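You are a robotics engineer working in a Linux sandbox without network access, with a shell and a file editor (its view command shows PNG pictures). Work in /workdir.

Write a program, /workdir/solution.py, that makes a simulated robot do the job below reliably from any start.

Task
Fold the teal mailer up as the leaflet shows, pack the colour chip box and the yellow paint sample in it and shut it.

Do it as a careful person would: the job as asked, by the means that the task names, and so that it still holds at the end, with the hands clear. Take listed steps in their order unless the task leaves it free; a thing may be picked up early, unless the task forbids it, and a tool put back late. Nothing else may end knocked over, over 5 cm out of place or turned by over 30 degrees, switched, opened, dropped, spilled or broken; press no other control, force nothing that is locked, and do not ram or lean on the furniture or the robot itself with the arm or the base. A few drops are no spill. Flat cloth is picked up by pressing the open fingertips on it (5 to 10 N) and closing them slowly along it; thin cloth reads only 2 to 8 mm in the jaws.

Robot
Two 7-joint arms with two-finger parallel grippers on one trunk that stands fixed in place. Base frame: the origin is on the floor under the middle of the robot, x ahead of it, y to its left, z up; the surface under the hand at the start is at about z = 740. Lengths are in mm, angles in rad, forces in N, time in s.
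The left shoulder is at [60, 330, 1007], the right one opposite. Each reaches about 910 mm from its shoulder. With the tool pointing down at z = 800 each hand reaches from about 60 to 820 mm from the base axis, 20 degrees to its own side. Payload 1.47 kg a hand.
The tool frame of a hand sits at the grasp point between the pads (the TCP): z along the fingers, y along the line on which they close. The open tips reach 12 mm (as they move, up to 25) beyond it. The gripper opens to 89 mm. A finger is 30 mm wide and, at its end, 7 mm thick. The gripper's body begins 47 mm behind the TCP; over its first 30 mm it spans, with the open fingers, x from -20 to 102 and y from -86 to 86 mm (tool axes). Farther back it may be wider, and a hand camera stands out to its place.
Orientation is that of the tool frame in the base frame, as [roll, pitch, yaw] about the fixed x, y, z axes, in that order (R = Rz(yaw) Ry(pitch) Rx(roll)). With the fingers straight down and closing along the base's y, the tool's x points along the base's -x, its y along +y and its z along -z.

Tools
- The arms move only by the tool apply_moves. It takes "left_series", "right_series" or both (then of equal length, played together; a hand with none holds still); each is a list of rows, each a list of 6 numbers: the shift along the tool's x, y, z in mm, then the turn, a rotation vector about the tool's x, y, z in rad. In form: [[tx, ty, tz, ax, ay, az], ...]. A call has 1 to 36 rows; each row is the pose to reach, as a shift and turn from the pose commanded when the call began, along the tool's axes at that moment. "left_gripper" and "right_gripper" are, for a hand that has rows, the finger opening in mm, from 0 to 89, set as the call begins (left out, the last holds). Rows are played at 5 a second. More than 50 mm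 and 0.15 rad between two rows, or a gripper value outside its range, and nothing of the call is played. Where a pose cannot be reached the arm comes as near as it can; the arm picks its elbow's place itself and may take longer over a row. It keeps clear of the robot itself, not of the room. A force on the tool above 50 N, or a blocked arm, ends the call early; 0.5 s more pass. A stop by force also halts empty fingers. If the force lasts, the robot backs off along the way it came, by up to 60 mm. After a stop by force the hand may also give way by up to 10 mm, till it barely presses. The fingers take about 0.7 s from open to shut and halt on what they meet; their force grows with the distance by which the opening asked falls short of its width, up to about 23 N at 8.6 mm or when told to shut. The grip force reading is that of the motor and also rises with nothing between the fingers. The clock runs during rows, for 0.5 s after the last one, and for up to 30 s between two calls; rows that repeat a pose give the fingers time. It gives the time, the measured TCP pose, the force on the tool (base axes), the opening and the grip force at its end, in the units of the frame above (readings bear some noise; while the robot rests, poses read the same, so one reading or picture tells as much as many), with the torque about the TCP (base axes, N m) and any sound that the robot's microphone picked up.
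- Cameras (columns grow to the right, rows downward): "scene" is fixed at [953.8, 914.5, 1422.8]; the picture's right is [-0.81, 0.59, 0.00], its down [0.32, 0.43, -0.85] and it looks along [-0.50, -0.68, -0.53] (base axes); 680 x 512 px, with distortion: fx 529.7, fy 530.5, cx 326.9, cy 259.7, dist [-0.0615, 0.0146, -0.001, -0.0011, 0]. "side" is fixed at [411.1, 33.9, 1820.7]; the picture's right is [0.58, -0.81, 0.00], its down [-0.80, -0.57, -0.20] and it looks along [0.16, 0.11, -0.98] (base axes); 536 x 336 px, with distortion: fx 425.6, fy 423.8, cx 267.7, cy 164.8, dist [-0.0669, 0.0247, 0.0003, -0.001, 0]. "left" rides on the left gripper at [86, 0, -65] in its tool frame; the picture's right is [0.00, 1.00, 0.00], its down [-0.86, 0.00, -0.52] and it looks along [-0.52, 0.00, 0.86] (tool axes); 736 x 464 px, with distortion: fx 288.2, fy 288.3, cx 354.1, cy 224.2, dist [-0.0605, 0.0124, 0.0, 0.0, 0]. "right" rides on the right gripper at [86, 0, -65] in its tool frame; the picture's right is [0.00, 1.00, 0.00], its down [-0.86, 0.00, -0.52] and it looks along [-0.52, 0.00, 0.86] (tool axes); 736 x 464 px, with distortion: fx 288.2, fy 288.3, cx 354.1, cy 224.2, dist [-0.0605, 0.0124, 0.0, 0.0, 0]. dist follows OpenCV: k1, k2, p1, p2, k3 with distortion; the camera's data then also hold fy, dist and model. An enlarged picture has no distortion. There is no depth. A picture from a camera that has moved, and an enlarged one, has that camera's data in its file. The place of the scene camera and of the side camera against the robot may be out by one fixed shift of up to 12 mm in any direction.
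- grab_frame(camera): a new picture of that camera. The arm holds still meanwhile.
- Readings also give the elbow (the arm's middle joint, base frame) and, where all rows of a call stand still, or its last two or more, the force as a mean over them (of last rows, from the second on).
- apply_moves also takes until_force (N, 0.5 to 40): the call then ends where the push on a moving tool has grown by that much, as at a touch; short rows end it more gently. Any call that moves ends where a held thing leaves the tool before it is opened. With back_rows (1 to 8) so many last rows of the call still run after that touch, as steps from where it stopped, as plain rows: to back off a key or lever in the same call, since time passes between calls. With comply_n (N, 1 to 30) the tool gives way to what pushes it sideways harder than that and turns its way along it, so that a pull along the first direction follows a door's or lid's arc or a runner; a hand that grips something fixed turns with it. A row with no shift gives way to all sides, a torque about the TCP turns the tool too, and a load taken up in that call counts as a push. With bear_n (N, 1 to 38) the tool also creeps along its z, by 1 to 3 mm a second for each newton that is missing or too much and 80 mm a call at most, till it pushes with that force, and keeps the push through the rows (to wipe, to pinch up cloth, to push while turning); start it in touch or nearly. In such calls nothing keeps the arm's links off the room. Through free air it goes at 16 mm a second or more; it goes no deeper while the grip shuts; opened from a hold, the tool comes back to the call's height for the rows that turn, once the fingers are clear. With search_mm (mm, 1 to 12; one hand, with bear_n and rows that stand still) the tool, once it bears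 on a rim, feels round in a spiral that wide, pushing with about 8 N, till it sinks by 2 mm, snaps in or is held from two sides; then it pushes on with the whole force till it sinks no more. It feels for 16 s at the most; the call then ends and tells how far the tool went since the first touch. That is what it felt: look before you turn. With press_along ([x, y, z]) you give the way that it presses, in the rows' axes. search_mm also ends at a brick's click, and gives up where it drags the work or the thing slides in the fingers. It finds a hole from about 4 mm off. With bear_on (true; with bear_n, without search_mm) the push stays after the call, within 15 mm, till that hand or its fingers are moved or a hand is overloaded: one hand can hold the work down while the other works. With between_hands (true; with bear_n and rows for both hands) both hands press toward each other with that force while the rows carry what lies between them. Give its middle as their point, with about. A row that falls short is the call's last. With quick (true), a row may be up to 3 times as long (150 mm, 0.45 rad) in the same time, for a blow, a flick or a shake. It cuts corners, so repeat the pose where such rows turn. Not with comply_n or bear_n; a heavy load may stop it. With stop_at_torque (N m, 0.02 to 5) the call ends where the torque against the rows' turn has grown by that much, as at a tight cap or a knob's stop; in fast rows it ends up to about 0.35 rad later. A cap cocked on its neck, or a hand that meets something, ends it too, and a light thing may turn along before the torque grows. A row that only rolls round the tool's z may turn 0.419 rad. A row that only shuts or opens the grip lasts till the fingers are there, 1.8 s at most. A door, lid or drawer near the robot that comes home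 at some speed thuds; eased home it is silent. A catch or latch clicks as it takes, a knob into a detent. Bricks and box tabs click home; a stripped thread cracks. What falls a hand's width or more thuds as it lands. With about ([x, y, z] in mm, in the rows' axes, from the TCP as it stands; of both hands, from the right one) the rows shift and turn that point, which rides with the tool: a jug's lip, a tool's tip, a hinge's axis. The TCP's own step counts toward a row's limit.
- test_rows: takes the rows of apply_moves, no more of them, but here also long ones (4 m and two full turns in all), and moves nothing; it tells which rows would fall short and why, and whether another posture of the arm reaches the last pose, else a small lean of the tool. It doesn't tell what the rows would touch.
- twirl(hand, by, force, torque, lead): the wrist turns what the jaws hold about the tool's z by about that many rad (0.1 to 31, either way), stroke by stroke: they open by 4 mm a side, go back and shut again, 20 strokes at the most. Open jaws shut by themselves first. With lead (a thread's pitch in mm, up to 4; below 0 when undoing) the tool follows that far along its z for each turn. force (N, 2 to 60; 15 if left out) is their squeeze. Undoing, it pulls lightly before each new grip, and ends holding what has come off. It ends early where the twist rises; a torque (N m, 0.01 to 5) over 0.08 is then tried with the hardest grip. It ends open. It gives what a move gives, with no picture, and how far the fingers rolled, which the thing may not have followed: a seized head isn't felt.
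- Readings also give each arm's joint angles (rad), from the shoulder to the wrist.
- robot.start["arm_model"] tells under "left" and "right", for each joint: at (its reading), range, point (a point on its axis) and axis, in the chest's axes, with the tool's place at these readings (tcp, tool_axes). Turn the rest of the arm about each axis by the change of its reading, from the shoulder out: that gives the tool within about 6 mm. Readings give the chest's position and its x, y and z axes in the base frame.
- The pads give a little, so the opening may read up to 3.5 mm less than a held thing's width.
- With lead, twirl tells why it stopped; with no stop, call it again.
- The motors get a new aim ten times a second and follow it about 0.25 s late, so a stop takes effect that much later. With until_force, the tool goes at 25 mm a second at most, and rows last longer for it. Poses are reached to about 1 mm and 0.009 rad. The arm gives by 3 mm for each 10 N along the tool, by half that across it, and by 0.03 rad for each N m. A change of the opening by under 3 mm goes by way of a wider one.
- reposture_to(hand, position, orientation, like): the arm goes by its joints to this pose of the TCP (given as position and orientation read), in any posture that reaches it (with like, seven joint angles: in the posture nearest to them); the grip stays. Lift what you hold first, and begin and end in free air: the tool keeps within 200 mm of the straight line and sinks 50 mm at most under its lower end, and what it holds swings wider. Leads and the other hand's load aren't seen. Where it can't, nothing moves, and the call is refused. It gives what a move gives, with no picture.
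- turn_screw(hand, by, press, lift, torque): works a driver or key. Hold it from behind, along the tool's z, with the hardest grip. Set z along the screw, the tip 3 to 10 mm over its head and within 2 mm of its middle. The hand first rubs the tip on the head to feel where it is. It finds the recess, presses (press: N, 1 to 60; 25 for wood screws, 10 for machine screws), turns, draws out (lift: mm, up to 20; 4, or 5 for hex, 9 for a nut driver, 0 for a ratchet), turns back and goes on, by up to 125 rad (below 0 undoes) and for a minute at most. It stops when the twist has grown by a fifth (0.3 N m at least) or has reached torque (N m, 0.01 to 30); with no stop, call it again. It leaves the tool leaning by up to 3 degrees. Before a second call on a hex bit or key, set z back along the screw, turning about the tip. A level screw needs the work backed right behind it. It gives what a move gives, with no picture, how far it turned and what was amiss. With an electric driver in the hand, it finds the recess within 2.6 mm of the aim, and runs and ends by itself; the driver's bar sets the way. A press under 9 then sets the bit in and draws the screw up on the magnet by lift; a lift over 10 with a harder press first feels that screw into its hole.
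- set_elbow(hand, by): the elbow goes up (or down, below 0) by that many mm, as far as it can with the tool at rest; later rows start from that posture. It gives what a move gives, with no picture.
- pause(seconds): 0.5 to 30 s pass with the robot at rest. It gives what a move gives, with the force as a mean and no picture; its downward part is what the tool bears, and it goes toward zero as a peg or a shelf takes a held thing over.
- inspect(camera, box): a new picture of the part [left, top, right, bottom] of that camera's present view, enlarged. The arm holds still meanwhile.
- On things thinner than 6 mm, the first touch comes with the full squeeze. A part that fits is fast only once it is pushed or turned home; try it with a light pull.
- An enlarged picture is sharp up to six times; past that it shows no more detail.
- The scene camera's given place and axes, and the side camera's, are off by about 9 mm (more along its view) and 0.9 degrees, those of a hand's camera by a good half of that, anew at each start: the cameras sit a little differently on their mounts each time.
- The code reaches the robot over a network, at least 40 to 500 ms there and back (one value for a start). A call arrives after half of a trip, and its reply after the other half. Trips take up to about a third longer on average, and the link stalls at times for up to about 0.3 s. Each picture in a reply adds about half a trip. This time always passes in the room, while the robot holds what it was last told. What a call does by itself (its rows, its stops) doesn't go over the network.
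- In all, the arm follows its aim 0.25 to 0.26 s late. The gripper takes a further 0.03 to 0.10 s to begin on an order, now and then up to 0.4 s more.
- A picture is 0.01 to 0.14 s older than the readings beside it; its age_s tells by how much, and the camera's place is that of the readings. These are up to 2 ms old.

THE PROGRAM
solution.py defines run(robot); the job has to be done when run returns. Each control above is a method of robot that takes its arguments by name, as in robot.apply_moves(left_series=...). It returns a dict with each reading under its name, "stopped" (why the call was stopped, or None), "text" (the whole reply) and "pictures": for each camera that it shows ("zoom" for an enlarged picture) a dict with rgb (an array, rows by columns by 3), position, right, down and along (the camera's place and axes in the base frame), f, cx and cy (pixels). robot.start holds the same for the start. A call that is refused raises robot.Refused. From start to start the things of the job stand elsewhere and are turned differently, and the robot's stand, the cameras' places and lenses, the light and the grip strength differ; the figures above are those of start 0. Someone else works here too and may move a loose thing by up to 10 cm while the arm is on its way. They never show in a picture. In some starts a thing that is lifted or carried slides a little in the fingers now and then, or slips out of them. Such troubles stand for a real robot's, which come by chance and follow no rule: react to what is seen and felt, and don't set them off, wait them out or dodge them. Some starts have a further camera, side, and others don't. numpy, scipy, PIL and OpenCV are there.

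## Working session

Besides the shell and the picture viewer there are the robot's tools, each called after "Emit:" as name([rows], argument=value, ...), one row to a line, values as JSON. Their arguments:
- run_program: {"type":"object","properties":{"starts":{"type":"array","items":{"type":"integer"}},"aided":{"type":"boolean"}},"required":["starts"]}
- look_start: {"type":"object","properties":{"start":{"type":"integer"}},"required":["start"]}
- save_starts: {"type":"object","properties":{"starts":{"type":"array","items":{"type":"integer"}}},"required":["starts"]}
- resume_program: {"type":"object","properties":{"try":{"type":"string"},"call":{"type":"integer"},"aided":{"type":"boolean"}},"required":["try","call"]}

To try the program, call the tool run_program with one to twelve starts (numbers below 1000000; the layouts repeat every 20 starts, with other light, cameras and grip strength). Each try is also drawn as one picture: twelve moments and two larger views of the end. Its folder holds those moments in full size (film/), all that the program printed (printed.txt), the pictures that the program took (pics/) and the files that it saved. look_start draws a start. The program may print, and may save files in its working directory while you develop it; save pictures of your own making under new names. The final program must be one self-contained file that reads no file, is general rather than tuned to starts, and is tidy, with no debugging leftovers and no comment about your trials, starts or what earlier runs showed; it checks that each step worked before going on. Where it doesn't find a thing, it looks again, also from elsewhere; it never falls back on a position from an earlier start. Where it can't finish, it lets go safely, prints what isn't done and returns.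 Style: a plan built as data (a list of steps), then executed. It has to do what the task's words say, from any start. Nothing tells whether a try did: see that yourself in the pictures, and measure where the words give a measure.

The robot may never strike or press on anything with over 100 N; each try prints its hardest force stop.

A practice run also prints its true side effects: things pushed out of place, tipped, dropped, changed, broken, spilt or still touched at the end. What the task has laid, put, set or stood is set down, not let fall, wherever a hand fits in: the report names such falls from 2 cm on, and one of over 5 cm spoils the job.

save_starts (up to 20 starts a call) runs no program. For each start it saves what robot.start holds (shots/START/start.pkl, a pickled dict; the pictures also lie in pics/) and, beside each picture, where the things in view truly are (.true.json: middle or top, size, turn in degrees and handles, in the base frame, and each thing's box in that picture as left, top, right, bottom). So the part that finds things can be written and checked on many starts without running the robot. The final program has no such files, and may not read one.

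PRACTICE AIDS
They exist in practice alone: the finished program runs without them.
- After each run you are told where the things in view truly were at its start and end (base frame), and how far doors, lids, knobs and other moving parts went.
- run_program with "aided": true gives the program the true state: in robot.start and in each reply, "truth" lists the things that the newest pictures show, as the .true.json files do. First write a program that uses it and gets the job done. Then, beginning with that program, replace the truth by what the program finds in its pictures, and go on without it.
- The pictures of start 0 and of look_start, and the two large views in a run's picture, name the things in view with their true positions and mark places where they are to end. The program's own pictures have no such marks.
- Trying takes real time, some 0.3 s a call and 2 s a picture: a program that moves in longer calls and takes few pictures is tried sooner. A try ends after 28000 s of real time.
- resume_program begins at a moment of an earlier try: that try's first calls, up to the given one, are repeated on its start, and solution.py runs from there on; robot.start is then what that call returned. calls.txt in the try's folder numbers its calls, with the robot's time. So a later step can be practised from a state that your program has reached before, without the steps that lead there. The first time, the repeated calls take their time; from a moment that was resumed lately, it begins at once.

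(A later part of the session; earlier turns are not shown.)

```bash
cd /workdir; sed -n 340,680p dev/f/60_steps.py
```

```text
    The flap is at the back (end +1) or at the front (end -1), and points outward along X.
    """
    def at(dx, dy, dz=0):
        return job.sidelong(side, hinge[0] + BOARD + dx, end * (hinge[1] + dy + PAD), z + dz, lean)

    def folded_to(angle):
        c, s = cos_sin(angle)
        return at(36 * c, -36 * s - 31.5)

    round_the_hinge = ((36, 2), (35, -10), (29, -25), (17, -38), (8, -52), (1, -60), (-8, -63))
    # Creasing the back wall leaves its ears bent backward.
    behind = 40 if end > 0 else 24
    job.arms.go(side, at(75, behind, 25), at(36, behind), step=30)
    job.arms.go(side, *(at(*p) for p in round_the_hinge), *map(folded_to, np.linspace(120, over, 6)),
                step=12, dwell=1)
    job.arms.go(side, *map(folded_to, np.linspace(over, 105, 5)), at(45, -63), at(75, -63, 25), step=20)


def slide_to_workplace(job):
    hold_front_wall(job, LEFT)
    release_front_wall(job, LEFT)
    job.stand_by(LEFT, height=880)


def fold_ears(job, side):
    hold_front_wall(job, -side)
    if job.angles["back wall"] < 83:
        square_back_wall(job, side)
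    sweep_flap(job, side, 1, (79.7, 54), 20, 55, 165)
    sweep_flap(job, side, -1, (79.7, 51.5), 20, 55, 165)
    job.arms.go(side, *(job.sidelong(side, x, 0, z, 55) for x, z in ((120, 22), (68, 22), (120, 22), (165, 60))),
                step=15)
    job.angles.update({named("front ear", side): 86, named("back ear", side): 86, "front wall": 84, "back wall": 75})
    release_front_wall(job, -side)
    job.stand_by(*SIDES, height=880)


def square_back_wall(job, side):
    """Pushes the back wall upright by the lid's wing; it stays there best if let go slowly."""
    def at(x, y):
        return job.sidelong(side, x, y, 95, 55)

    job.arms.go(side, at(165, 0), at(165, 105), at(102, 105), step=35)
    job.arms.go(side, at(102, 50), step=12)
    job.arms.go(side, at(102, 82), step=4)
    job.arms.go(side, at(102, 92), at(165, 92), at(165, 0), step=35)
    job.angles["back wall"] = 85


def forming(job, side, x, z, lean, width=54, finger=1):
    """The open hand, with the edge of its inner (+1) or outer (-1) pad at (x, z)."""
    return job.sidelong(side, x, -8, z, lean, width, (0, finger * side * width / 2))


def folding_over(job, side, angle):
    """The outer finger backs the outer wall while the inner one folds the rest over its top."""
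    c, s = cos_sin(angle)
    share = angle / 90
    radius = 45 - 7 * share
    return forming(job, side, 86 - 10 * share - radius * s, 60 + 1.5 * share + radius * c, 45 - 20 * share)


def astride(job, side, x, z):
    """A finger on each face of the side wall, slanted so far that the palm can reach its top."""
    c, s = cos_sin(35)
    return job.tool((side * x, 28, z), (0, s, -c), (0, -1, 0))


def raise_flat_side_wall(job, side):
    """The holding hand tips the mailer, so that the other gets a finger under the flap."""
    arms, at = job.arms, partial(forming, job, side)
    holding = arms.aim[-side]

    def tilted(angle):
        return job.moved(holding, turned((0, -side, 0), angle, vec(-side * (SIDE_X + 1.5), 0, 0)))

    arms.go(side, at(235, 110, 55), at(235, 75, 55), grip=54)
    arms.go(-side, *map(tilted, np.linspace(2, 20, 6)))
    arms.go(side, at(215, 58, 55), at(172, 58, 55), step=20)
    arms.go(-side, *map(tilted, np.linspace(18, 0, 8)))
    arms.go(side, *(at(*(SIDE_X, BOARD / 2) + 102 * vec(*cos_sin(angle)), np.interp(angle, (55, 90), (55, 45)))
                    for angle in range(37, 87, 7)))
    job.angles[named("outer wall", side)] = 84
    job.confirm(side)
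    arms.go(side, *(folding_over(job, side, angle) for angle in range(10, 61, 10)))


def raise_creased_side_wall(job, side):
    """A side wall that has sprung open again stands half upright and is taken from outside."""
    way = [forming(job, side, *(SIDE_X, BOARD / 2) + 52 * vec(*cos_sin(angle)), np.interp(angle, (50, 82), (55, 32)),
                   finger=-1) for angle in np.linspace(job.angles[named("outer wall", side)] - 14, 82, 8)]
    job.arms.go(side, backed(way[0], 70), way[0], grip=54, step=25)
    job.arms.go(side, *way)


def close_side_wall(job, side):
    """Closes the fingers round the wall, so that its inner part comes to stand over the slot."""
    arms, at = job.arms, partial(forming, job, side)
    arms.go(side, *(folding_over(job, side, angle) for angle in (70, 80, 90)))
    for angle, lean in ((105, 20), (120, 15), (132, 10), (143, 6)):
        c, s = cos_sin(angle)
        x, z = 76 - 38 * s + 1.5 * c, 60 + 38 * c + 1.5 * s
        width = (89 - x) / cos_sin(lean)[0]
        arms.go(side, at(x, z, lean, width), grip=width, dwell=1)
    arms.go(side, at(54, 20, 3, 34), grip=34, step=5)
    arms.go(side, astride(job, side, 72, 28))
    for x, width in ((75, 24), (78, 16), (79.5, 7)):
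        arms.go(side, astride(job, side, x, 28), grip=width, dwell=2)
    arms.feel(side, "rolled wall", 3 * BOARD)


def seat_side_wall(job, side):
    """Slides the fingers down the wall until the palm presses its tab into the slot."""
    arms, clicks = job.arms, job.arms.clicks
    for z in (18, 14, 11, 8, 6, 4):
        arms.go(side, astride(job, side, 79.5, z), step=2, dwell=2)
        if arms.force(side)[2] > (16 if arms.clicks > clicks else 27):
            break
    arms.go(side, astride(job, side, 79.5, 17), grip=16, dwell=1)
    arms.go(side, astride(job, side, 79.5, 35), job.sidelong(side, 79.5, -8, 75, 0),
            job.sidelong(side, 150, -20, 130, 20), grip=30)


def roll_side_wall(job, side):
    """Raises a side wall and rolls it over the ears until its tab clicks into the slot."""
    hold_front_wall(job, -side)
    # The ear of a leaning back wall stands too high for the side wall to close over it.
    if not job.is_rolled(-side):
        square_back_wall(job, side)
    if job.angles[named("outer wall", side)] < 30:
        raise_flat_side_wall(job, side)
    else:
        raise_creased_side_wall(job, side)
    close_side_wall(job, side)
    seat_side_wall(job, side)
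    job.angles.update({named(part, side): 90 for part in (*EARS, *SIDE_WALL)})
    job.angles.update({"front wall": 89, "back wall": 86})
    release_front_wall(job, -side)
    job.stand_by(*SIDES, height=880)


# -------------------------------------------------------------------------------------- packing

PACKING_PITCH = 10      # keeps the hand off the upright lid


def reaching_in(job, width, x, z, y=4):
    c, s = cos_sin(PACKING_PITCH)
    return job.tool((x, y, z), (0, s, -c), (0, -1, 0), width)


def pack(job, good):
    arms = job.arms
    search_for(job, good)
    if job.is_packed(good):
        return
    side = nearer_hand(job.goods[good])
    if stretch(side, gripping(side, good, job.goods[good], PACKING_PITCH)) > REACH - 15:
        park(job, good, lambda spot: False)
    side = pick_up(job, good, PACKING_PITCH)
    inside = partial(reaching_in, job, good.width)
    low, high = good.grip_z + BOARD, good.grip_z + 72
    beside = inside(side * 190, good.grip_z + 14, y=-10)
    arms.fly_to(side, beside, height=beside[2, 3])
    arms.go(side, inside(side * 170, high, y=-10), inside(good.set_x, high, y=-10), inside(good.set_x, high))
    arms.feel(side, good.name, good.width)
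    job.confirm(-side)
    set_down(job, side, good, inside(good.set_x, low), 7)
    arms.go(side, inside(0, 85, y=-5), inside(side * 150, 130, y=-15))
    job.stand_by(side)


def sample_span(job):
    """From which X to which the sample lies in the mailer."""
    place = inverse(job.mailer) @ job.goods[SAMPLE]
    return place[0, 3] + vec(-0.5, 0.5) * (np.abs(place[0, :2]) @ (SAMPLE.length, SAMPLE.width))


def sample_is_aside(job):
    """Whether the sample lies at the left end of the box, or else too far right to be pushed there."""
    return job.is_packed(SAMPLE) and (sample_span(job)[1] > 54 or sample_span(job)[0] < -34)


def push_sample_aside(job):
    """Pushes the sample to the left end of the box, which leaves room for the fingers beside it."""
    arms, inside = job.arms, partial(reaching_in, job, 0)
    right, left = sample_span(job)
    start, end = max(right - 22, -48), min(right - left + 68, 16)
    arms.go(LEFT, inside(150, 130, -15), inside(start, 85, -5), inside(start, 30))
    require(not arms.touch(LEFT, inside(start, 9), 4), f"the fingers came down on the {SAMPLE.name}")
    arms.go(LEFT, inside(end, 9), inside(end - 6, 9), step=10)
    arms.go(LEFT, inside(end - 16, 85, -5), inside(150, 130, -15))
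    job.goods[SAMPLE] = shifted(job.goods[SAMPLE], (end + 7 - right) * job.mailer[:3, 0])
    job.stand_by(LEFT)


# -------------------------------------------------------------------------------------- the lid

LID_HINGE = vec(54.5, 60)       # its Y and Z once the side walls hold the back wall


def pinching_tuck(job, side, lid, tuck, down=0):
    """The hand takes the tuck flap from above; lid and tuck are the angles of their creases."""
    c_lean, s_lean = cos_sin(22)
    up_the_wall, up_the_lid, up_the_flap = (vec(0, *cos_sin(86 + a)) for a in (0, lid, lid + tuck))
    crease = vec(side * 15, WALL_Y, BOARD / 2) + HEIGHT * up_the_wall + (LID - down) * up_the_lid
    along = -(c_lean * up_the_flap + vec(side * s_lean, 0, 0))
    return job.tool(crease + 14 * up_the_flap, along, (side, 0, 0))


def hold_tuck(job, side):
    arms = job.arms
    pinching = pinching_tuck(job, side, job.angles["back wall"] + job.angles["lid"] - 86, job.angles["tuck flap"])
    arms.fly_to(side, backed(pinching, 70), 60, height=1000)
    arms.go(side, pinching, step=20)
    arms.take(side, "tuck flap", BOARD)
    arms.go(side, pinching_tuck(job, side, 4, 0, down=2))
    job.angles.update({"back wall": 87, "lid": 3, "tuck flap": 0})


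def fold_wing(job, side):
    hold_tuck(job, -side)
    job.confirm(side)
    sweep_flap(job, side, 1, (71.7, 55.6), 112, 62, 167)
    job.angles[named("wing", side)] = 93
    job.arms.let_go(-side, 40)
    job.arms.go(-side, backed(pinching_tuck(job, -side, 4, 0), 70))
    job.stand_by(side)
    job.stand_by(-side, height=1000)


def hold_rim(job, side):
    """Presses the shut fingers on the front wall's rim."""
    arms = job.arms
    arms.go(side, job.sidelong(side, 160, -54, 110, 55), *(job.sidelong(side, 56, -54, z, 55) for z in (80, 72)))
    require(arms.touch(side, job.sidelong(side, 56, -54, 55, 55), 3), "the front wall is not under the hand")
    arms.go(side, raised(arms.aim[side], -4), step=2, dwell=1)
    job.confirm(-side)


def release_rim(job, side):
    job.arms.go(side, raised(job.arms.aim[side], 10), job.sidelong(side, 150, -54, 100, 55))


def fold_tuck(job):
    """Creases the tuck flap only a little past square, since its spring is to hold the lid shut."""
    arms, side = job.arms, LEFT
    hold_rim(job, -side)
    hold_tuck(job, side)
    arms.go(side, *(pinching_tuck(job, side, 4 - 42 * u, 105 * u) for u in np.linspace(0, 1, 12)), dwell=1)
    arms.go(side, *(pinching_tuck(job, side, 38 * (u * u - 1), 105 - 53 * u) for u in np.linspace(0, 1, 7)),
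            dwell=1)
    job.angles.update({"lid": -11, "tuck flap": 55})
    arms.let_go(side, 22)
    arms.go(side, backed(pinching_tuck(job, side, 0, 52), 50))
    release_rim(job, -side)
    job.stand_by(-side)
    job.stand_by(side, height=1000)


def lid_opening(job):
    return 180 - job.angles["back wall"] - job.angles["lid"]


def on_lid(opening, along):
    """Y and Z of a point on the outside of the lid, which stands open by an angle."""
    c, s = cos_sin(opening)
    return LID_HINGE + along * vec(-c, s) + BOARD / 2 * vec(s, c)


def on_tuck(opening, tuck, along):
    c, s = cos_sin(opening)
    c_flap, s_flap = cos_sin(opening - tuck)
    return LID_HINGE + LID * vec(-c, s) + along * vec(-c_flap, s_flap) + BOARD / 2 * vec(s_flap, c_flap)


def reopen_lid(job):
    """Lifts a half shut lid by its tuck flap and bends it back until it stands up by itself."""
    arms, side = job.arms, LEFT

    def under_tuck(opening, x=50, clearance=0):
        c, s = cos_sin(opening - job.angles["tuck flap"])
        y, z = on_tuck(opening, job.angles["tuck flap"], 24) - (BOARD + 7 + clearance) * vec(s, c)
        return job.tool((side * x, y, z), (-side, 0, -0.3), (0, -c, s))

    first = lid_opening(job)
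    hold_rim(job, -side)
    arms.fly_to(side, under_tuck(first, 125, 10), 0)
    arms.go(side, under_tuck(first, 50, 10), *map(under_tuck, np.linspace(first, 125, 15)), step=15, dwell=1)
    arms.go(side, *map(under_tuck, np.linspace(125, 82, 6)), under_tuck(82, 50, 12), under_tuck(82, 125, 12), step=20)
    job.angles.update({"back wall": 87, "lid": 5})
    release_rim(job, -side)
    job.stand_by(*SIDES)


def shut_lid(job):
    """One finger pushes the lid down while the other bends the tuck flap in behind the front wall."""
    arms, side, width = job.arms, LEFT, 48

    def pushing(point, lean, opened=width):
        c, s = cos_sin(lean)
        return job.tool((0, *point), (0, -s, -c), (side, 0, 0), opened, (0, -side * opened / 2))

    def bending(opening, tuck):
        front = on_tuck(opening, tuck, 34)
        back = min((on_lid(opening, along) for along in np.arange(20, 98, 0.25)),
                   key=lambda point: abs(np.linalg.norm(point - front) - width))
        return pushing(back, np.degrees(np.arctan2(front[1] - back[1], back[0] - front[0])))

    def backing(x, y, z):
        return job.tool((-side * x, y, z), (side * 0.83, -0.39, -0.4), (-side * 0.47, -1, 0), 0, (PAD, -side * 5))

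    first = np.clip(lid_opening(job) + 14, 58, 125)
    hold_rim(job, -side)
    arms.fly_to(side, raised(pushing(on_lid(first, 88), 30, 72), 75), 72, height=1000)
    arms.go(side, *(pushing(on_lid(opening, 88), 30, 72) for opening in np.linspace(first, 58, 11)),
            pushing(on_lid(53, 78), 29, 72), dwell=1)
    # The hand rests while the fingers close, since a lid that rose meanwhile would put its flap between them.
    arms.go(side, grip=width, dwell=3)
    require(arms.width(side) < width + 6, "the tuck flap is caught between the fingers")
    arms.go(side, bending(48, 62), step=6)
    # From here on the mailer is pushed backward, so the other hand stands behind it.
    release_rim(job, -side)
    arms.go(-side, job.sidelong(-side, 170, 60, 100, 55), backing(120, 90, 70))
    arms.go(-side, backing(30, 80, 50), backing(0, 70, 42), backing(0, 54, 42), step=20)
    arms.go(side, bending(42, 75), bending(38, 92), step=4, dwell=1)
    for tuck in (116, 123):
        arms.go(side, bending(36, 105), bending(36, tuck), step=4, dwell=1)
        arms.go(side, bending(30, tuck - 2), bending(24, 107), step=3, dwell=2)
        if arms.force(side)[2] < 6.5:
            break
    # The flap is now behind the front wall; the fingers open a little, or they would clamp the lid.
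    for opening, lean in ((19, -13), (12, -6), (6, 0), (0, 6), (-7, 12)):
        require(arms.force(side)[2] < 18, "the lid is stuck")
        arms.go(side, pushing(on_lid(opening, 53), lean, 56), grip=56, step=4, turn=0.05, dwell=1)
    job.angles.update({"back wall": 90, "lid": 87, "tuck flap": 88})
    arms.move({side: [raised(arms.aim[side], 60)], -side: [backing(50, 90, 75)]}, step=15)
    arms.go(-side, job.sidelong(-side, 170, 60, 110, 55))
    job.stand_by(*SIDES, height=880)
```

```bash
cd /workdir; cat dev/f/40_eyes.py; cat dev/build.sh dev/x.sh dev/sum.sh dev/l.sh; cat dev/rs.py; ls dev dev/f
```

```text
# --------------------------------------------------------------------------------------- seeing

LEAST = {"teal": 0.075, "yellow": 0.16, "blue": 0.065}      # score of a pixel of that colour
TEAL = vec(0.51, 1, 0.96)       # red, green and blue of the card in a camera with no colour cast
MOVES = ("x", "y", "yaw")

Sighting = namedtuple("Sighting", "place misfit pixel_size")


def colour_scores(rgb):
    """How teal, yellow and blue each pixel is, whatever its brightness."""
    r, g, b = rgb.transpose(2, 0, 1)
    total = r + g + b + 15
    return {"teal": (np.minimum(g, b) - r) / total, "yellow": (np.minimum(r, g) - b - abs(r - g) / 2) / total,
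            "blue": (b - np.maximum(r, g)) / total}, total


def coverage(rgb, core):
    """The share of each pixel that belongs to a region, judged by the colours on both sides of its edge."""
    def mean_nearby(weight):
        weight = np.float32(weight)[..., None]
        return cv2.GaussianBlur(rgb * weight, (0, 0), 1.5) / (cv2.GaussianBlur(weight, (0, 0), 1.5)[..., None] + 1e-9)

    away = cv2.distanceTransform(np.uint8(~core), cv2.DIST_L2, 5)
    inner, outer = mean_nearby(core), mean_nearby(np.minimum(away, 3) ** 3)
    share = ((rgb - outer) * (inner - outer)).sum(axis=-1) / (((inner - outer) ** 2).sum(axis=-1) + 1)
    return np.float32(np.where(core, np.maximum(share, 0.6), np.clip(share, 0, 1) * (away < 2.5)))


def sampled(image, pixels):
    """The image's values at pixels given as columns and rows; 0 outside it."""
    return map_coordinates(image, (pixels[..., 1], pixels[..., 0]), order=1)


class Slab:
    """A panel as a solid: points round its rim, their outward directions and its bounding planes."""

    def __init__(self, outline, spacing=5):
        corners = np.array(outline, float)
        self.rim = np.vstack([np.linspace(a, b, int(np.linalg.norm(b - a) / spacing) + 1, endpoint=False)
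                              for a, b in zip(corners, np.roll(corners, -1, axis=0))])
        self.outward = outward_steps(self.rim)
        self.cut = np.array([distance_from_blank(p + 1.5 * unit(n)) > 0.3 for p, n in zip(self.rim, self.outward)])
        solid = [(x, y, z) for x, y in corners for z in (0, BOARD)]
        self.planes = np.unique(ConvexHull(solid).equations.round(4), axis=0)

    def face(self, eye):
        """The rim of the face that is turned to the eye, which is given in the panel's frame."""
        return np.c_[self.rim, np.full(len(self.rim), BOARD * (eye[2] > BOARD / 2))]

    def hides(self, eye, points):
        slope = self.planes[:, :3] @ (points - eye).T + 1e-9
        share = -(self.planes @ (*eye, 1))[:, None] / slope
        return np.where(slope < 0, share, 0).max(axis=0) < np.where(slope > 0, share, 0.994).min(axis=0, initial=0.994)

    def shows_edge(self, eye):
        """At which points of the rim the eye sees the brown cut edge beside the face."""
        sight = eye - self.face(eye)
        facing = (sight[:, :2] * self.outward).sum(axis=1) / np.linalg.norm(self.outward, axis=1)
        return self.cut & (facing > 0.4 * np.linalg.norm(sight, axis=1))


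def outward_steps(ring):
    """At each point of a ring, the outward normal, as long as the point's share of the ring."""
    tangent = (np.roll(ring, -1, axis=0) - np.roll(ring, 1, axis=0)) / 2
    return tangent[:, ::-1] * (1, -1) * np.sign(cv2.contourArea(np.float32(ring), True))


SLABS = {name: Slab(panel.outline) for name, panel in PANELS.items()}


class View:
    """A picture, its camera and what is teal in it."""

    def __init__(self, camera, picture, corrections, gains=1):
        self.camera, self.corrections = camera, corrections
        self.given = pose(np.transpose([picture[axis] for axis in ("right", "down", "along")]), picture["position"])
        self.focal, self.centre = vec(picture["f"], picture.get("fy", picture["f"])), vec(picture["cx"], picture["cy"])
        self.distortion = np.array(picture.get("dist", np.zeros(5)), float)
        self.rgb = np.float32(picture["rgb"])
        self.classify(gains)

    def classify(self, gains):
        """Scores the colours, scaled by the gains, and maps the distance from the edge of what is teal."""
        rgb = self.rgb * np.float32(gains)
        self.scores, brightness = colour_scores(rgb)
        # From -1 to 1; a black pixel tells nothing, as it may be a finger in front of the card.
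        teal = np.clip(self.scores["teal"] / LEAST["teal"] - 1, -1, 1)
        self.evidence = np.where(teal < 0, teal * np.clip(brightness / 60 - 1.2, 0, 1), teal)
        fine = np.uint8(cv2.resize(coverage(rgb, teal > 0), None, fx=2, fy=2) > 0.5)
        outside, inside = (cv2.distanceTransform(mask, cv2.DIST_L2, 5) for mask in (1 - fine, fine))
        self.distance = cv2.resize(outside - inside + fine - 0.5, None, fx=0.5, fy=0.5) / 2

    def pose(self):
        error = self.corrections[self.camera]
        return self.given @ pose(cv2.Rodrigues(np.radians(error[3:]))[0], error[:3])

    def project(self, points):
        local = transform(inverse(self.pose()), points)
        flat = np.clip(local[..., :2] / np.maximum(local[..., 2:], 1), -3, 3)
        k1, k2, p1, p2, k3 = self.distortion
        square = (flat ** 2).sum(axis=-1, keepdims=True)
        tangential = 2 * flat * (flat @ (p2, p1))[..., None] + square * (p2, p1)
        return (flat * (1 + square * (k1 + square * (k2 + square * k3))) + tangential) * self.focal + self.centre

    def on_level(self, pixels, z):
        """The points at height z that some pixels show."""
        flat = cv2.undistortPoints(((pixels - self.centre) / self.focal)[:, None], np.eye(3), self.distortion)
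        camera = self.pose()
        rays = np.c_[flat[:, 0], np.ones(len(flat))] @ camera[:3, :3].T
        return camera[:3, 3] + rays * (z - camera[2, 3]) / np.minimum(rays[:, 2:], -0.01)

    def sightings(self, good):
        """Where patches of a good's colour would lie on the table, and how far each is from its size."""
        mask = cv2.morphologyEx(np.uint8(self.scores[good.colour] > LEAST[good.colour]), cv2.MORPH_CLOSE, np.ones((3, 3)))
        for contour in cv2.findContours(mask, cv2.RETR_EXTERNAL, cv2.CHAIN_APPROX_SIMPLE)[0]:
            if cv2.contourArea(contour) < 40:
                continue
            outline = self.on_level(cv2.convexHull(contour)[:, 0], TABLE_Z + good.height / 2)
            corners = cv2.boxPoints(cv2.minAreaRect(np.float32(outline[:, :2])))
            across, along = sorted(corners[1::2] - corners[0], key=np.linalg.norm)
            place = lying(*corners.mean(axis=0), heading(along))
            sight = (place[:3, 3] - self.pose()[:3, 3]) @ place[:3, :3]
            expected = vec(good.length, good.width) + 0.6 * good.height * np.abs(sight[:2] / sight[2])
            misfit = np.abs(np.log((np.linalg.norm((along, across), axis=1) + 1) / expected)).sum()
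            yield Sighting(place, misfit, sight @ sight / -sight[2] / self.focal[0])

    def shows(self, pixels, margin=3):
        return ((pixels > margin) & (pixels < np.flip(self.evidence.shape) - margin - 1)).all(axis=-1)

    def eye_in(self, poses):
        eye = self.pose()[:3, 3]
        return {name: (eye - p[:3, 3]) @ p[:3, :3] for name, p in poses.items()}

    def rims(self, poses):
        """For each panel, points round the face that it turns to the camera."""
        return [transform(poses[name], SLABS[name].face(eye)) for name, eye in self.eye_in(poses).items()]

    def draw(self, poses):
        """The silhouette, the rims' pixels with their outward steps, and which of them end the teal."""
        eyes, rims = self.eye_in(poses), self.rims(poses)
        points = np.vstack(rims)
        pixels = self.project(points)
        rings = np.split(pixels, np.cumsum([len(rim) for rim in rims[:-1]]))
        silhouette = np.zeros(self.evidence.shape, np.uint8)
        for ring in rings:
            cv2.fillPoly(silhouette, [np.int32(np.round(ring * 16))], 1, shift=4)
        outward = np.vstack([outward_steps(ring) for ring in rings])
        beyond = pixels + 3 * outward / (np.linalg.norm(outward, axis=1, keepdims=True) + 1e-6)
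        ends = (sampled(silhouette, beyond.round()) == 0) | np.concatenate(
            [SLABS[name].shows_edge(eye) for name, eye in eyes.items()])
        ends &= self.shows(pixels) & np.concatenate(
            [[abs(eye[2] - BOARD / 2) > 15] * len(SLABS[name].rim) for name, eye in eyes.items()])
        for name, eye in eyes.items():
            ends[ends] = ~SLABS[name].hides(eye, transform(inverse(poses[name]), points[ends]))
        return silhouette, pixels, outward, ends

    def card_colours(self, poses):
        """The colours of those pixels on the panels that are much more teal than most others."""
        teal = self.scores["teal"]
        return self.rgb[(self.draw(poses)[0] > 0) & (teal > np.median(teal) + 0.15)]

    def agreement(self, poses):
        """How well the panels cover what is teal and their rims lie on its edges, in pixels."""
        silhouette, pixels, outward, ends = self.draw(poses)
        length = np.linalg.norm(outward[ends], axis=1)
        normal = outward[ends] / (length[:, None] + 1e-6)
        inside, outside = (sampled(self.evidence, pixels[ends] + step * normal) for step in (-2, 1.5))
        return self.evidence[silhouette > 0].sum() + 2 * (inside - outside - 0.3) @ length

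    def misses(self, poses, chosen):
        """By how many pixels the chosen points of the rims lie outside what is teal."""
        pixels = self.project(np.vstack(self.rims(poses))[chosen])
        return sampled(self.distance, pixels)


class Shape(namedtuple("Shape", "mailer angles")):
    """The mailer's pose and the angles of its creases."""

    def changed(self, by):
        angles = {name: angle + by.get(name, 0) for name, angle in self.angles.items()}
        return Shape(self.mailer @ lying(*(by.get(name, 0) for name in MOVES), z=0), angles)

    def poses(self):
        return {name: self.mailer @ p for name, p in panel_poses(self.angles).items()}


def scan(views, shape, name, changes):
    """Makes that one of the changes to a crease or to the pose which agrees best with the views."""
    def merit(change):
        poses = shape.changed({name: change}).poses()
        return sum(view.agreement(poses) for view in views) - abs(change)

    return shape.changed({name: max((0, *changes), key=merit)})


def refine(views, shape, creases, cameras=(), tolerances=(4, 1.5, 0.8)):
    """Fits the outline to the teal edges by the pose, some creases and some cameras' errors.

    Returns the shape and the share of its outline that lies on such edges.
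    """
    names = [*MOVES, *creases]
    corrections = views[0].corrections
    spread = np.r_[[50] * 3, [4] * len(creases), ([2] * 3 + [0.25] * 3) * len(cameras)]

    def poses_at(values):
        corrections.update(zip(cameras, values[len(names):].reshape(-1, 6)))
        return shape.changed(dict(zip(names, values))).poses()

    def misses(values):
        poses = poses_at(values)
        return np.concatenate([view.misses(poses, points) for view, points in zip(views, chosen)])

    fitted = np.zeros(len(spread))
    for tolerance in tolerances:
        poses = poses_at(fitted)
        chosen = [view.draw(poses)[3] for view in views]
        for _ in range(4):
            miss = misses(fitted)
            slope = np.transpose([(misses(fitted + step) - miss) / step.sum() for step in np.eye(len(fitted)) * 0.2])
            weighted = slope.T / (1 + (miss / tolerance) ** 2) ** 2
            fitted -= np.linalg.solve(weighted @ slope + np.diag(spread ** -2.0), weighted @ miss + fitted / spread ** 2)
    miss = misses(fitted)
    return shape.changed(dict(zip(names, fitted))), (np.abs(miss) < 1.5).sum() / (len(miss) + 50)


class Eyes:
    """Takes pictures and finds the mailer and the goods in them."""

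    def __init__(self, arms, pictures):
        self.arms = arms
        self.corrections = defaultdict(lambda: np.zeros(6))     # each camera's shift and turn on its mount
        self.gains = defaultdict(lambda: 1)                     # and the gains that undo its colour cast
        self.calibrated = False
        self.start_views = [View(camera, picture, self.corrections) for camera, picture in pictures.items()]

    def grab(self, camera):
        picture = self.arms.call("grab_frame", camera=camera)["pictures"][camera]
        return View(camera, picture, self.corrections, self.gains[camera])

    def look(self, side):
        return self.grab(HAND[side])

    def fixed_views(self):
        return [self.grab(view.camera) for view in self.start_views if view.camera not in HAND.values()]

    @staticmethod
    def find_blank(views, cell=6):
        """Slides and turns the flat blank over a map of what is teal on the table."""
        xs, ys = np.arange(100, 1050, cell), np.arange(-600, 700, cell)
        table = np.stack(np.broadcast_arrays(xs[None], ys[:, None], TABLE_Z + BOARD), axis=-1)
        teal = sum(np.clip(sampled(view.evidence, view.project(table)), -0.5, 1) for view in views)
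        half, best = 280 // cell, (-np.inf, None)
        for yaw in range(0, 360, 4):
            stencil = np.zeros((2 * half + 1,) * 2, np.float32)
            for panel in PANELS.values():
                corners = np.array(panel.outline) @ lying(0, 0, yaw)[:2, :2].T / cell + half
                cv2.fillPoly(stencil, [np.int32(corners.round())], 1)
            _, merit, _, (column, row) = cv2.minMaxLoc(cv2.filter2D(teal, -1, stencil, borderType=cv2.BORDER_CONSTANT))
            best = max(best, (merit, lying(xs[column], ys[row], yaw)), key=lambda match: match[0])
        return best[1]

    def calibrate(self, views, mailer):
        """Balances the cameras' colours on the flat blank, then fits its pose and their errors."""
        shape, cameras = Shape(mailer, dict.fromkeys(PANELS, 0.0)), sorted({view.camera for view in views})
        for camera in cameras:
            colours = np.vstack([view.card_colours(shape.poses()) for view in views if view.camera == camera])
            if len(colours) > 1000:
                self.gains[camera] = TEAL * np.median(colours[:, 1:2] / (colours + 0.5), axis=0)
        for view in views:
            view.classify(self.gains[view.camera])
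        shape, share = refine(views, shape, (), cameras, (20, 10, 5, 2.5, 1.2, 0.8))
        require(share > 0.55, "the flat blank is not to be seen")
        self.calibrated = True
        return shape.mailer

    @staticmethod
    def measure_mailer(views, mailer, angles, creases):
        """Measures the mailer, given how it was and which creases may have changed much."""
        def scanned(shape, names):
            for name in names:
                values = np.arange(-120, 121, 6) if name in MOVES else np.arange(-10, 106, 4) - shape.angles[name]
                shape = scan(views, shape, name, values)
            return shape

        shape, share = refine(views, Shape(mailer, angles), CREASES, tolerances=(8, 4, 1.5))
        shape, share = refine(views, scanned(shape, creases * 2), CREASES)
        if share < 0.5:
            shape = scanned(Shape(mailer, angles), [*MOVES, *creases, "front wall", "back wall", "lid"] * 3)
            shape, share = refine(views, shape, CREASES, tolerances=(8, 4, 1.5))
            shape, share = refine(views, scanned(shape, CREASES), CREASES)
        require(share > 0.4, "the mailer is not to be seen")
        return shape

    @staticmethod
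    def track_mailer(views, mailer, angles):
        """The mailer's pose as fitted from the given one, and the share of its outline that is seen."""
        shape, share = refine(views, Shape(mailer, angles), CREASES, tolerances=(20, 10, 4, 1.5))
        return shape.mailer, share

    @staticmethod
    def find_good(good, views, near):
        """A good's pose, or None. If it is partly hidden, it counts only near the expected place."""
        def plausible(sighting):
            x, y = sighting.place[:2, 3]
            return 300 < x < 900 and abs(y) < 700 and sighting.misfit < (1.3 if gap(sighting.place, near)[0] < 65 else 0.5)

        sightings = [sighting for view in views for sighting in view.sightings(good) if plausible(sighting)]
        return min(sightings, key=lambda s: s.misfit + s.pixel_size / 20).place if sightings else None
#!/bin/bash
# usage: build.sh [addon files in dev/]  -> solution.py
cd /workdir
cat dev/f/[1-7]*.py > solution.py
for a in "$@"; do cat dev/$a.py >> solution.py; done
python3 -m py_compile solution.py && wc -l solution.py
#!/bin/bash
# x.sh STATE.pkl [addons] <<EOF  (body of def exp(job): ...)  -> solution.py for resume_program
cd /workdir; st=$1; shift
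python3 - "$st" > /tmp/xhead.py <<'P'
import sys,pickle,base64
print("\nimport base64\nSTATE = pickle.loads(base64.b64decode(%r))" % base64.b64encode(open(sys.argv[1],'rb').read()))
print('''
def go_on(job, goal):
    for step in PLAN[[s.goal.startswith(goal) for s in PLAN].index(True):]:
        if not carry_out(job, step): print("Not done:", step.goal); return
def tr(job, *names):
    job.arms.call('grab_frame', camera='scene'); a = true_angles()
    print(DEV['ncall'], xy(true_pose()), angs({k: v for k, v in a.items() if not names or k in names}), *[f"{HAND[s][0]}{np.round(job.local(job.arms.tip(s)), 1).tolist()}F{np.round(job.mailer[:3, :3].T @ job.arms.force(s), 1).tolist()}w{job.arms.width(s)}" for s in SIDES])
def _run(robot):
    robot.start.setdefault('pictures', {})
    job = Job(robot); job.mailer = STATE['mailer']; job.angles = STATE['angles']; job.goods = {g: STATE['goods'][g.name] for g in GOODS}
    job.eyes.corrections.update(STATE.get('eyes') or {}); job.eyes.calibrated = True
    job.eyes.start_views = [type('V', (), dict(camera=c))() for c in job.eyes.corrections]
    exp(job)
def exp(job):
    arms = job.arms''')
P
cat /tmp/xhead.py > dev/xx.py; sed 's/^/    /' >> dev/xx.py
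dev/build.sh "$@" xx
#!/bin/bash
# sum.sh RUNNUMBER : repeated steps, troubles, worst elbow, confirm stats
for d in /workdir/runs/$1_*; do
 echo -n "$(basename $d): "
 grep -E "^==" $d/log.txt | sed -E 's/ call.*//; s/== //' | uniq -c | awk '$1>1{printf "[%s] ", $0}' | tr -s ' '
 echo -n " E$(grep -E '^==' $d/log.txt | grep -oE ' E-[0-9]+' | cut -c3- | sort -n | head -1)"
 echo -n " minshare $(grep -E '^   m share' $d/log.txt | awk '{print $3}' | sort -n | head -1) conf $(grep -E '^   \?' $d/log.txt | awk '{print $6}' | sort -n | head -1)"
 echo -n " clicks $(grep -E '^==' $d/log.txt | tail -1 | grep -oE 'clicks [0-9]+' | cut -c8-) unwind $(grep -c unwind $d/log.txt) "
 grep -E "^Trying|^Giving|measure failed|out of reach|thud|crack|leant" $d/log.txt | cut -c1-100 | sort | uniq -c | tr -s ' ' | tr '\n' ';'
 echo
done
#!/bin/bash
# l.sh RUN [from to]  : show log
d=/workdir/runs/$1; [ -d $d ] || d=$(ls -d /workdir/runs/$1* | tail -1)
if [ -z "$2" ]; then grep -E '^(==|   true|   !|   \?|   m |Try|Giv|Not|The)' $d/log.txt | sed 's/\.0\b//g; s/, /,/g' | cut -c1-210
else awk -v a=$2 -v b=$3 '{ if ($1 ~ /^[0-9]+$/) n=$1; if (n>=a && n<=b) print }' $d/log.txt | sed 's/\.0\b//g; s/, /,/g' | cut -c1-180; fi
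import sys,re,glob
for d in sorted(sum([glob.glob(f'/workdir/runs/{a}*') for a in sys.argv[1:]],[])):
    L=open(d+'/log.txt').read().split('\n'); out=None
    for i,l in enumerate(L):
        if 'roll_side_wall' in l and 'share' in l: out=[d[-11:],l.split()[1],re.search(r'believed (\S+)',l).group(1)]
        elif out is None and 'seat_side_wall<' in l: out=[d[-11:],l.split()[0]]
        if out is not None:
            if 'heard' in l: out.append('CLICK')
            m=re.search(r'^\s+\d+ (\S+) ([LR])\[(.*?)\] F\[(.*?)\] w([\d.]+)',l)
            if m and 'seat' in m[1]:
                z=m[3].split(', ')[2]; f=m[4].split(', ')[2]
                if float(z)<72: out.append(f'z{z}/F{f}')
            elif m and 'let_go<roll' in m[1]: out.append('open')
            elif m and m[1].startswith('roll') and float(m[5])<12 and float(m[5])>6: out.append('w'+m[5])
            if l.startswith('   true'):
                out.append(' '.join(re.findall(r'[LR]h\d=\d{2,3}|[FB]W=\d+',l))); print(*out); out=None
dev:
aid.py
build.sh
col.py
col2.py
eq.py
f
geo.py
l.sh
lib0.py
log.py
mk.sh
mock.py
mock2.py
ortho.py
p.sh
rs.py
sheet.py
st.py
stop.py
sum.sh
ta.py
trust.py
vb.py
vg.py
vs.py
vt.py
x.sh
xx.py

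dev/f:
10_base.py
20_arms.py
30_model.py
40_eyes.py
50_job.py
60_steps.py
70_plan.py
```

```bash
cd /workdir; cat dev/log.py; python3 dev/rs.py 066 | cut -c1-260
```

```text
# ---- DEV: logging, dumps -------------------------------------------------------------------
import pickle, time as _time
DEV = dict(truth={}, shots=[], label='', job=None, elbow=0, log=open('log.txt', 'w'), seen=set(), t0=_time.process_time(), ncall=0)
SHORT = (('outer wall', 'h1'), ('wall top', 'h2'), ('inner wall', 'h3'), ('front ear', 'fe'), ('back ear', 'be'), ('front wall', 'FW'), ('back wall', 'BW'), ('tuck flap', 'tuck'), ('left ', 'L'), ('right ', 'R'))
def LOG(*a):
    print(*a, file=DEV['log'], flush=True)
def short(n):
    for a, b in SHORT: n = n.replace(a, b)
    return n
def our_name(n):
    n = n[12:].replace('lid wing', 'wing')
    return n.replace('left', '@').replace('right', 'left').replace('@', 'right')
def true_angles():
    return {our_name(k): t['now'] for k, t in DEV['truth'].items() if 'now' in t and k.startswith('teal mailer ')}
def true_pose():
    m = DEV['truth'].get('teal mailer')
    if not m: return None
    ys = [m['yaw']]
    for k, o in (('front wall', 180), ('back wall', 0), ('right outer wall', -90), ('left outer wall', 90), ('lid', 0), ('tuck flap', 0)):
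        t = DEV['truth'].get('teal mailer ' + k)
        if t and t['stamp'] == m['stamp']: ys.append(m['yaw'] + wrapped(heading(t['axis']) - o - m['yaw']))
    return lying(*m['centre'][:2], np.mean(ys))
def true_good(g):
    t = DEV['truth'].get(g.name)
    return t and lying(*t['centre'][:2], t['yaw'], t['foot_top_z'][0])
def xy(p):
    return 'None' if p is None else f"({p[0,3]:.1f},{p[1,3]:.1f},{yaw_of(p):.1f})"
def angs(a):
    return ' '.join(f"{short(k)}={v:.0f}" for k, v in a.items() if abs(v) > 3.5)
_note = Arms.note
def note(self, reply):
    _note(self, reply)
    tr = reply.get('truth')
    if tr:
        for t in (tr['things'] if isinstance(tr, dict) else tr):
            DEV['truth'][t['name']] = dict(t, stamp=DEV.get('moves', 0))
    for ln in reply.get('text', '').split('\n'):
        if ln.startswith('heard') or ('out of reach' in ln and not ln.endswith('row 1')) or (ln.startswith('stopped') and 'changed by as much' not in ln): LOG('   !', DEV['ncall'], ln[:170])
    if 'right_elbow' in reply: DEV['elbow'] = min(DEV['elbow'], reply['right_elbow'][1])
    return reply
Arms.note = note
_call = Arms.call
def call(self, control, **a):
    DEV['ncall'] += 1
    if control not in ('grab_frame', 'inspect'): DEV['moves'] = DEV.get('moves', 0) + 1
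    before = self.reading
    r = _call(self, control, **a)
    job = DEV['job']
    if control == 'set_elbow':
        LOG('   elbow', a['hand'], np.round(before[a['hand'] + '_elbow']), np.round(r[a['hand'] + '_elbow']), r['stopped'] or '', np.round(np.subtract(r[a['hand'] + '_position'], before[a['hand'] + '_position']), 1), r['text'][:90].replace('\n', ' '))
    if control == 'apply_moves' and job is not None and job.mailer is not None:
        o = ''
        for s in SIDES:
            if HAND[s] + '_series' in a or np.linalg.norm(self.force(s)) > 2.5:
                o += f" {HAND[s][0].upper()}{np.round(job.local(self.tip(s)), 1).tolist()} F{np.round(job.mailer[:3, :3].T @ self.force(s), 1).tolist()} w{self.width(s)} q6={self.joints(s)[5]:.1f}"
        import sys
        f = sys._getframe(1); names = []
        while f and f.f_code.co_name != 'carry_out':
            if f.f_code.co_name not in ('move', 'go', 'call', 'fly_to'): names.append(f.f_code.co_name)
            f = f.f_back
        LOG(f"  {DEV['ncall']} {'<'.join(names[:2])}{o} E{r['right_elbow'][1]:.0f}")
    if control == 'grab_frame':
        DEV['shots'].append(dict(label=DEV['label'], camera=a['camera'], picture=r['pictures'][a['camera']], moves=DEV['moves'] if 'moves' in DEV else 0,
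                                 at=dict(self.at), width={s: self.width(s) for s in SIDES}, truth=dict(DEV['truth']), ncall=DEV['ncall'],
                                 mailer=None if job is None else job.mailer, angles=None if job is None else dict(job.angles)))
    return r
Arms.call = call
_move = Arms.move
DEV['drift'] = open('drift.txt', 'w')
def move(self, ways, grips=None, **k):
    before = dict(self.at)
    r = _move(self, ways, grips, **k)
    for s in ways:
        print(DEV['ncall'], s, int(r), *np.round(np.r_[self.at[s][:3, 3] - self.aim[s][:3, 3], 1000 * self.aim[s][:3, :3] @ turn_between(self.aim[s], self.at[s]), self.force(s), self.at[s][:3, 3] - before[s][:3, 3]], 1), file=DEV['drift'], flush=True)
    return r
Arms.move = move
_init = Job.__init__
def init(self, robot):
    _init(self, robot); DEV['job'] = self
    DEV['start'] = dict(pictures=robot.start['pictures'], at=dict(self.arms.at), truth=dict(DEV['truth']))
Job.__init__ = init
_stock = take_stock
def take_stock(job, step):
    _stock(job, step)
    o = f"== {step.goal} call {DEV['ncall']} t={job.arms.reading['time_s']:.0f} cpu={_time.process_time() - DEV['t0']:.0f} E{DEV['elbow']:.0f} clicks {job.arms.clicks} M{xy(job.mailer)} {angs(job.angles)} | " + ' '.join(xy(p) for p in job.goods.values())
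    LOG(o); DEV['elbow'] = 0
    if DEV['truth']: LOG(f"   true M{xy(true_pose())} {angs(true_angles())} | " + ' '.join(xy(true_good(g)) for g in GOODS))
    with open(f"state_{DEV['ncall']}.pkl", 'wb') as f: pickle.dump(dict(mailer=job.mailer, angles=job.angles, goods={g.name: p for g, p in job.goods.items()}, eyes=dict(getattr(job.eyes, 'corrections', {})), goal=step.goal), f)
_refine = refine
def refine(*a, **k):
    r = _refine(*a, **k); DEV['share'] = r[1]; return r
def perr(p):
    t = true_pose()
    if t is None: return ''
    d = inverse(t) @ p
    return f"err({d[0,3]:.1f},{d[1,3]:.1f},{yaw_of(d):.1f})"
_track = Eyes.track_mailer
def track(views, mailer, angles):
    t = _time.process_time(); seen, share = _track(views, mailer, angles)
    d = inverse(mailer) @ seen
    import sys
    LOG(f"   ? {DEV['ncall']} {sys._getframe(2).f_code.co_name} {views[0].camera} share {share:.2f} moved({d[0,3]:.1f},{d[1,3]:.1f},{yaw_of(d):.1f}) seen {perr(seen)} believed {perr(mailer)} cpu {_time.process_time() - t:.1f}")
    return (mailer, 1) if DEV.get('trust') else (seen, share)
Eyes.track_mailer = staticmethod(track)
_measure = Eyes.measure_mailer
def measure(views, *a):
    t = _time.process_time()
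    try:
        r = _measure(views, *a)
    except Trouble:
        LOG(f"   ! {DEV['ncall']} measure failed, share {DEV['share']:.2f}"); raise
    ta = true_angles()
    LOG(f"   m share {DEV['share']:.2f} {perr(r.mailer)} cpu {_time.process_time() - t:.1f} " + ' '.join(f"{short(k)}{v - ta[k]:+.0f}" for k, v in r.angles.items() if k in ta and abs(v - ta[k]) > 5))
    return r
Eyes.measure_mailer = staticmethod(measure)
_carry = carry_out
def carry_out(job, step):
    DEV['label'] = step.goal
    if DEV.get('stop') and step.goal.startswith(DEV['stop']): return False
    return _carry(job, step)
_print = print
def print(*a, **k):
    if 'file' not in k: _print(*a, file=DEV['log'], flush=True)
    _print(*a, **k)
_run = run
def run(robot):
    try:
        _run(robot)
    finally:
        with open('shots.pkl', 'wb') as f: pickle.dump(dict(start=DEV.get('start'), shots=DEV['shots']), f)
66_start122 188 z25.7/F16.6 CLICK z23.9/F20.3 z18.6/F4.5 FW=89 Lh1=90 Lh2=89 Lh3=90 BW=84
66_start122 223 z20.3/F7.7 z31.0/F-1.1 z31.1/F-0.7 z31.1/F-1.2 Rh3=86 Rh2=93 Rh1=90 FW=90 Lh1=90 Lh2=89 Lh3=90 BW=85
66_start142 207 z24.1/F14.3 z20.6/F14.7 z19.2/F18.4 z18.6/F6.1 Lh2=92 Lh3=88 Lh1=90 FW=90 BW=86
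66_start142 243 z29.8/F2.5 z29.8/F2.5 z29.8/F3.4 z30.0/F2.6 Lh2=92 Lh3=88 Lh1=90 FW=90 Rh3=90 Rh2=89 Rh1=90 BW=86
66_start144 166 z24.0/F13.1 z23.2/F19.8 z18.7/F3.7 BW=84 Lh1=90 Lh2=91 Lh3=88 FW=90
66_start144 202 z21.6/F8.8 z30.9/F0.3 z31.0/F0.8 z30.8/F0.8 BW=85 Rh1=90 Rh2=90 Lh1=90 Rh3=89 Lh2=91 Lh3=88 FW=90
66_start145 188 z26.8/F21.7 z18.6/F5.5 BW=85 FW=90 Lh1=90 Lh2=90 Lh3=89
66_start145 222 z31.4/F-2.8 CLICK z31.1/F-3.5 z18.6/F6.5 Rh2=92 Rh1=90 Rh3=87 BW=86 FW=90 Lh1=90 Lh2=90 Lh3=89
66_start146 187 z22.4/F10.6 z20.1/F13.2 z18.5/F18.5 z18.6/F5.4 BW=85 FW=90 Lh1=90 Lh2=91 Lh3=88
66_start146 223 z31.7/F2.5 z31.7/F2.5 z19.0/F18.2 z31.7/F2.8 z31.8/F3.8 Rh3=88 Rh2=92 Rh1=90 BW=86 FW=90 Lh1=90 Lh2=91 Lh3=88
66_start149 245 z31.9/F2.7 z31.8/F2.9 z31.8/F2.6 z31.8/F4.6 z31.7/F3.5 Lh3=62 Lh2=53 Lh1=51 Rh3=90 Rh2=89 Rh1=90 FW=90 BW=84
66_start152 183 z20.6/F9.3 z19.1/F14.1 z18.1/F17.4 z18.4/F4.6 BW=85 Lh2=89 Lh3=90 Lh1=90 FW=90
66_start152 220 z22.3/F13.2 z20.0/F16.3 z18.2/F6.0 z31.6/F2.1 Rh3=90 BW=86 Rh2=90 Lh2=89 Lh3=90 Lh1=90 Rh1=90 FW=90
66_start154 185 z21.7/F6.8 z19.2/F11.7 z18.0/F15.4 z17.1/F20.2 z18.6/F4.3 FW=90 Lh3=87 Lh1=90 Lh2=92 BW=84
66_start154 222 z32.1/F1.3 z32.1/F1.5 z32.1/F1.0 z32.0/F1.9 z31.9/F3.5 FW=90 Rh1=90 Lh3=87 Rh2=91 Lh1=90 Lh2=92 Rh3=88 BW=86
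66_start155 184 z24.8/F16.5 z18.6/F7.5 FW=90 BW=84 Lh1=90 Lh2=89 Lh3=91
66_start155 218 z31.8/F-1.8 z31.8/F-1.3 z31.8/F-1.4 z31.6/F-1.2 FW=90 Rh1=90 Rh2=91 Rh3=88 BW=84 Lh1=90 Lh2=89 Lh3=91
66_start156 200 z22.8/F10.7 z20.1/F13.6 z18.4/F18.4 z18.4/F4.6 FW=90 Lh1=90 Lh2=90 Lh3=89 BW=85
66_start156 236 z30.9/F-2.2 CLICK z31.0/F-2.7 z18.5/F5.3 Rh3=89 FW=90 Rh2=91 Rh1=90 Lh1=90 Lh2=90 Lh3=89 BW=86
66_start157 225 z17.5/F-0.2 z14.6/F3.1 z13.6/F8.7 z12.8/F12.6 z12.4/F14.4 z11.8/F18.3 z15.7/F0.1 BW=81 FW=84
66_start157 272 z20.2/F5.3 CLICK z19.6/F12.4 z18.3/F16.7 z18.6/F4.5 BW=85 FW=89 Lh2=92 Lh1=90 Lh3=87
66_start157 308 z21.3/F10.0 z19.5/F14.0 z31.6/F-1.1 z18.3/F4.0 Rh2=91 Rh3=88 Rh1=90 BW=86 FW=90 Lh2=92 Lh1=90 Lh3=87
```

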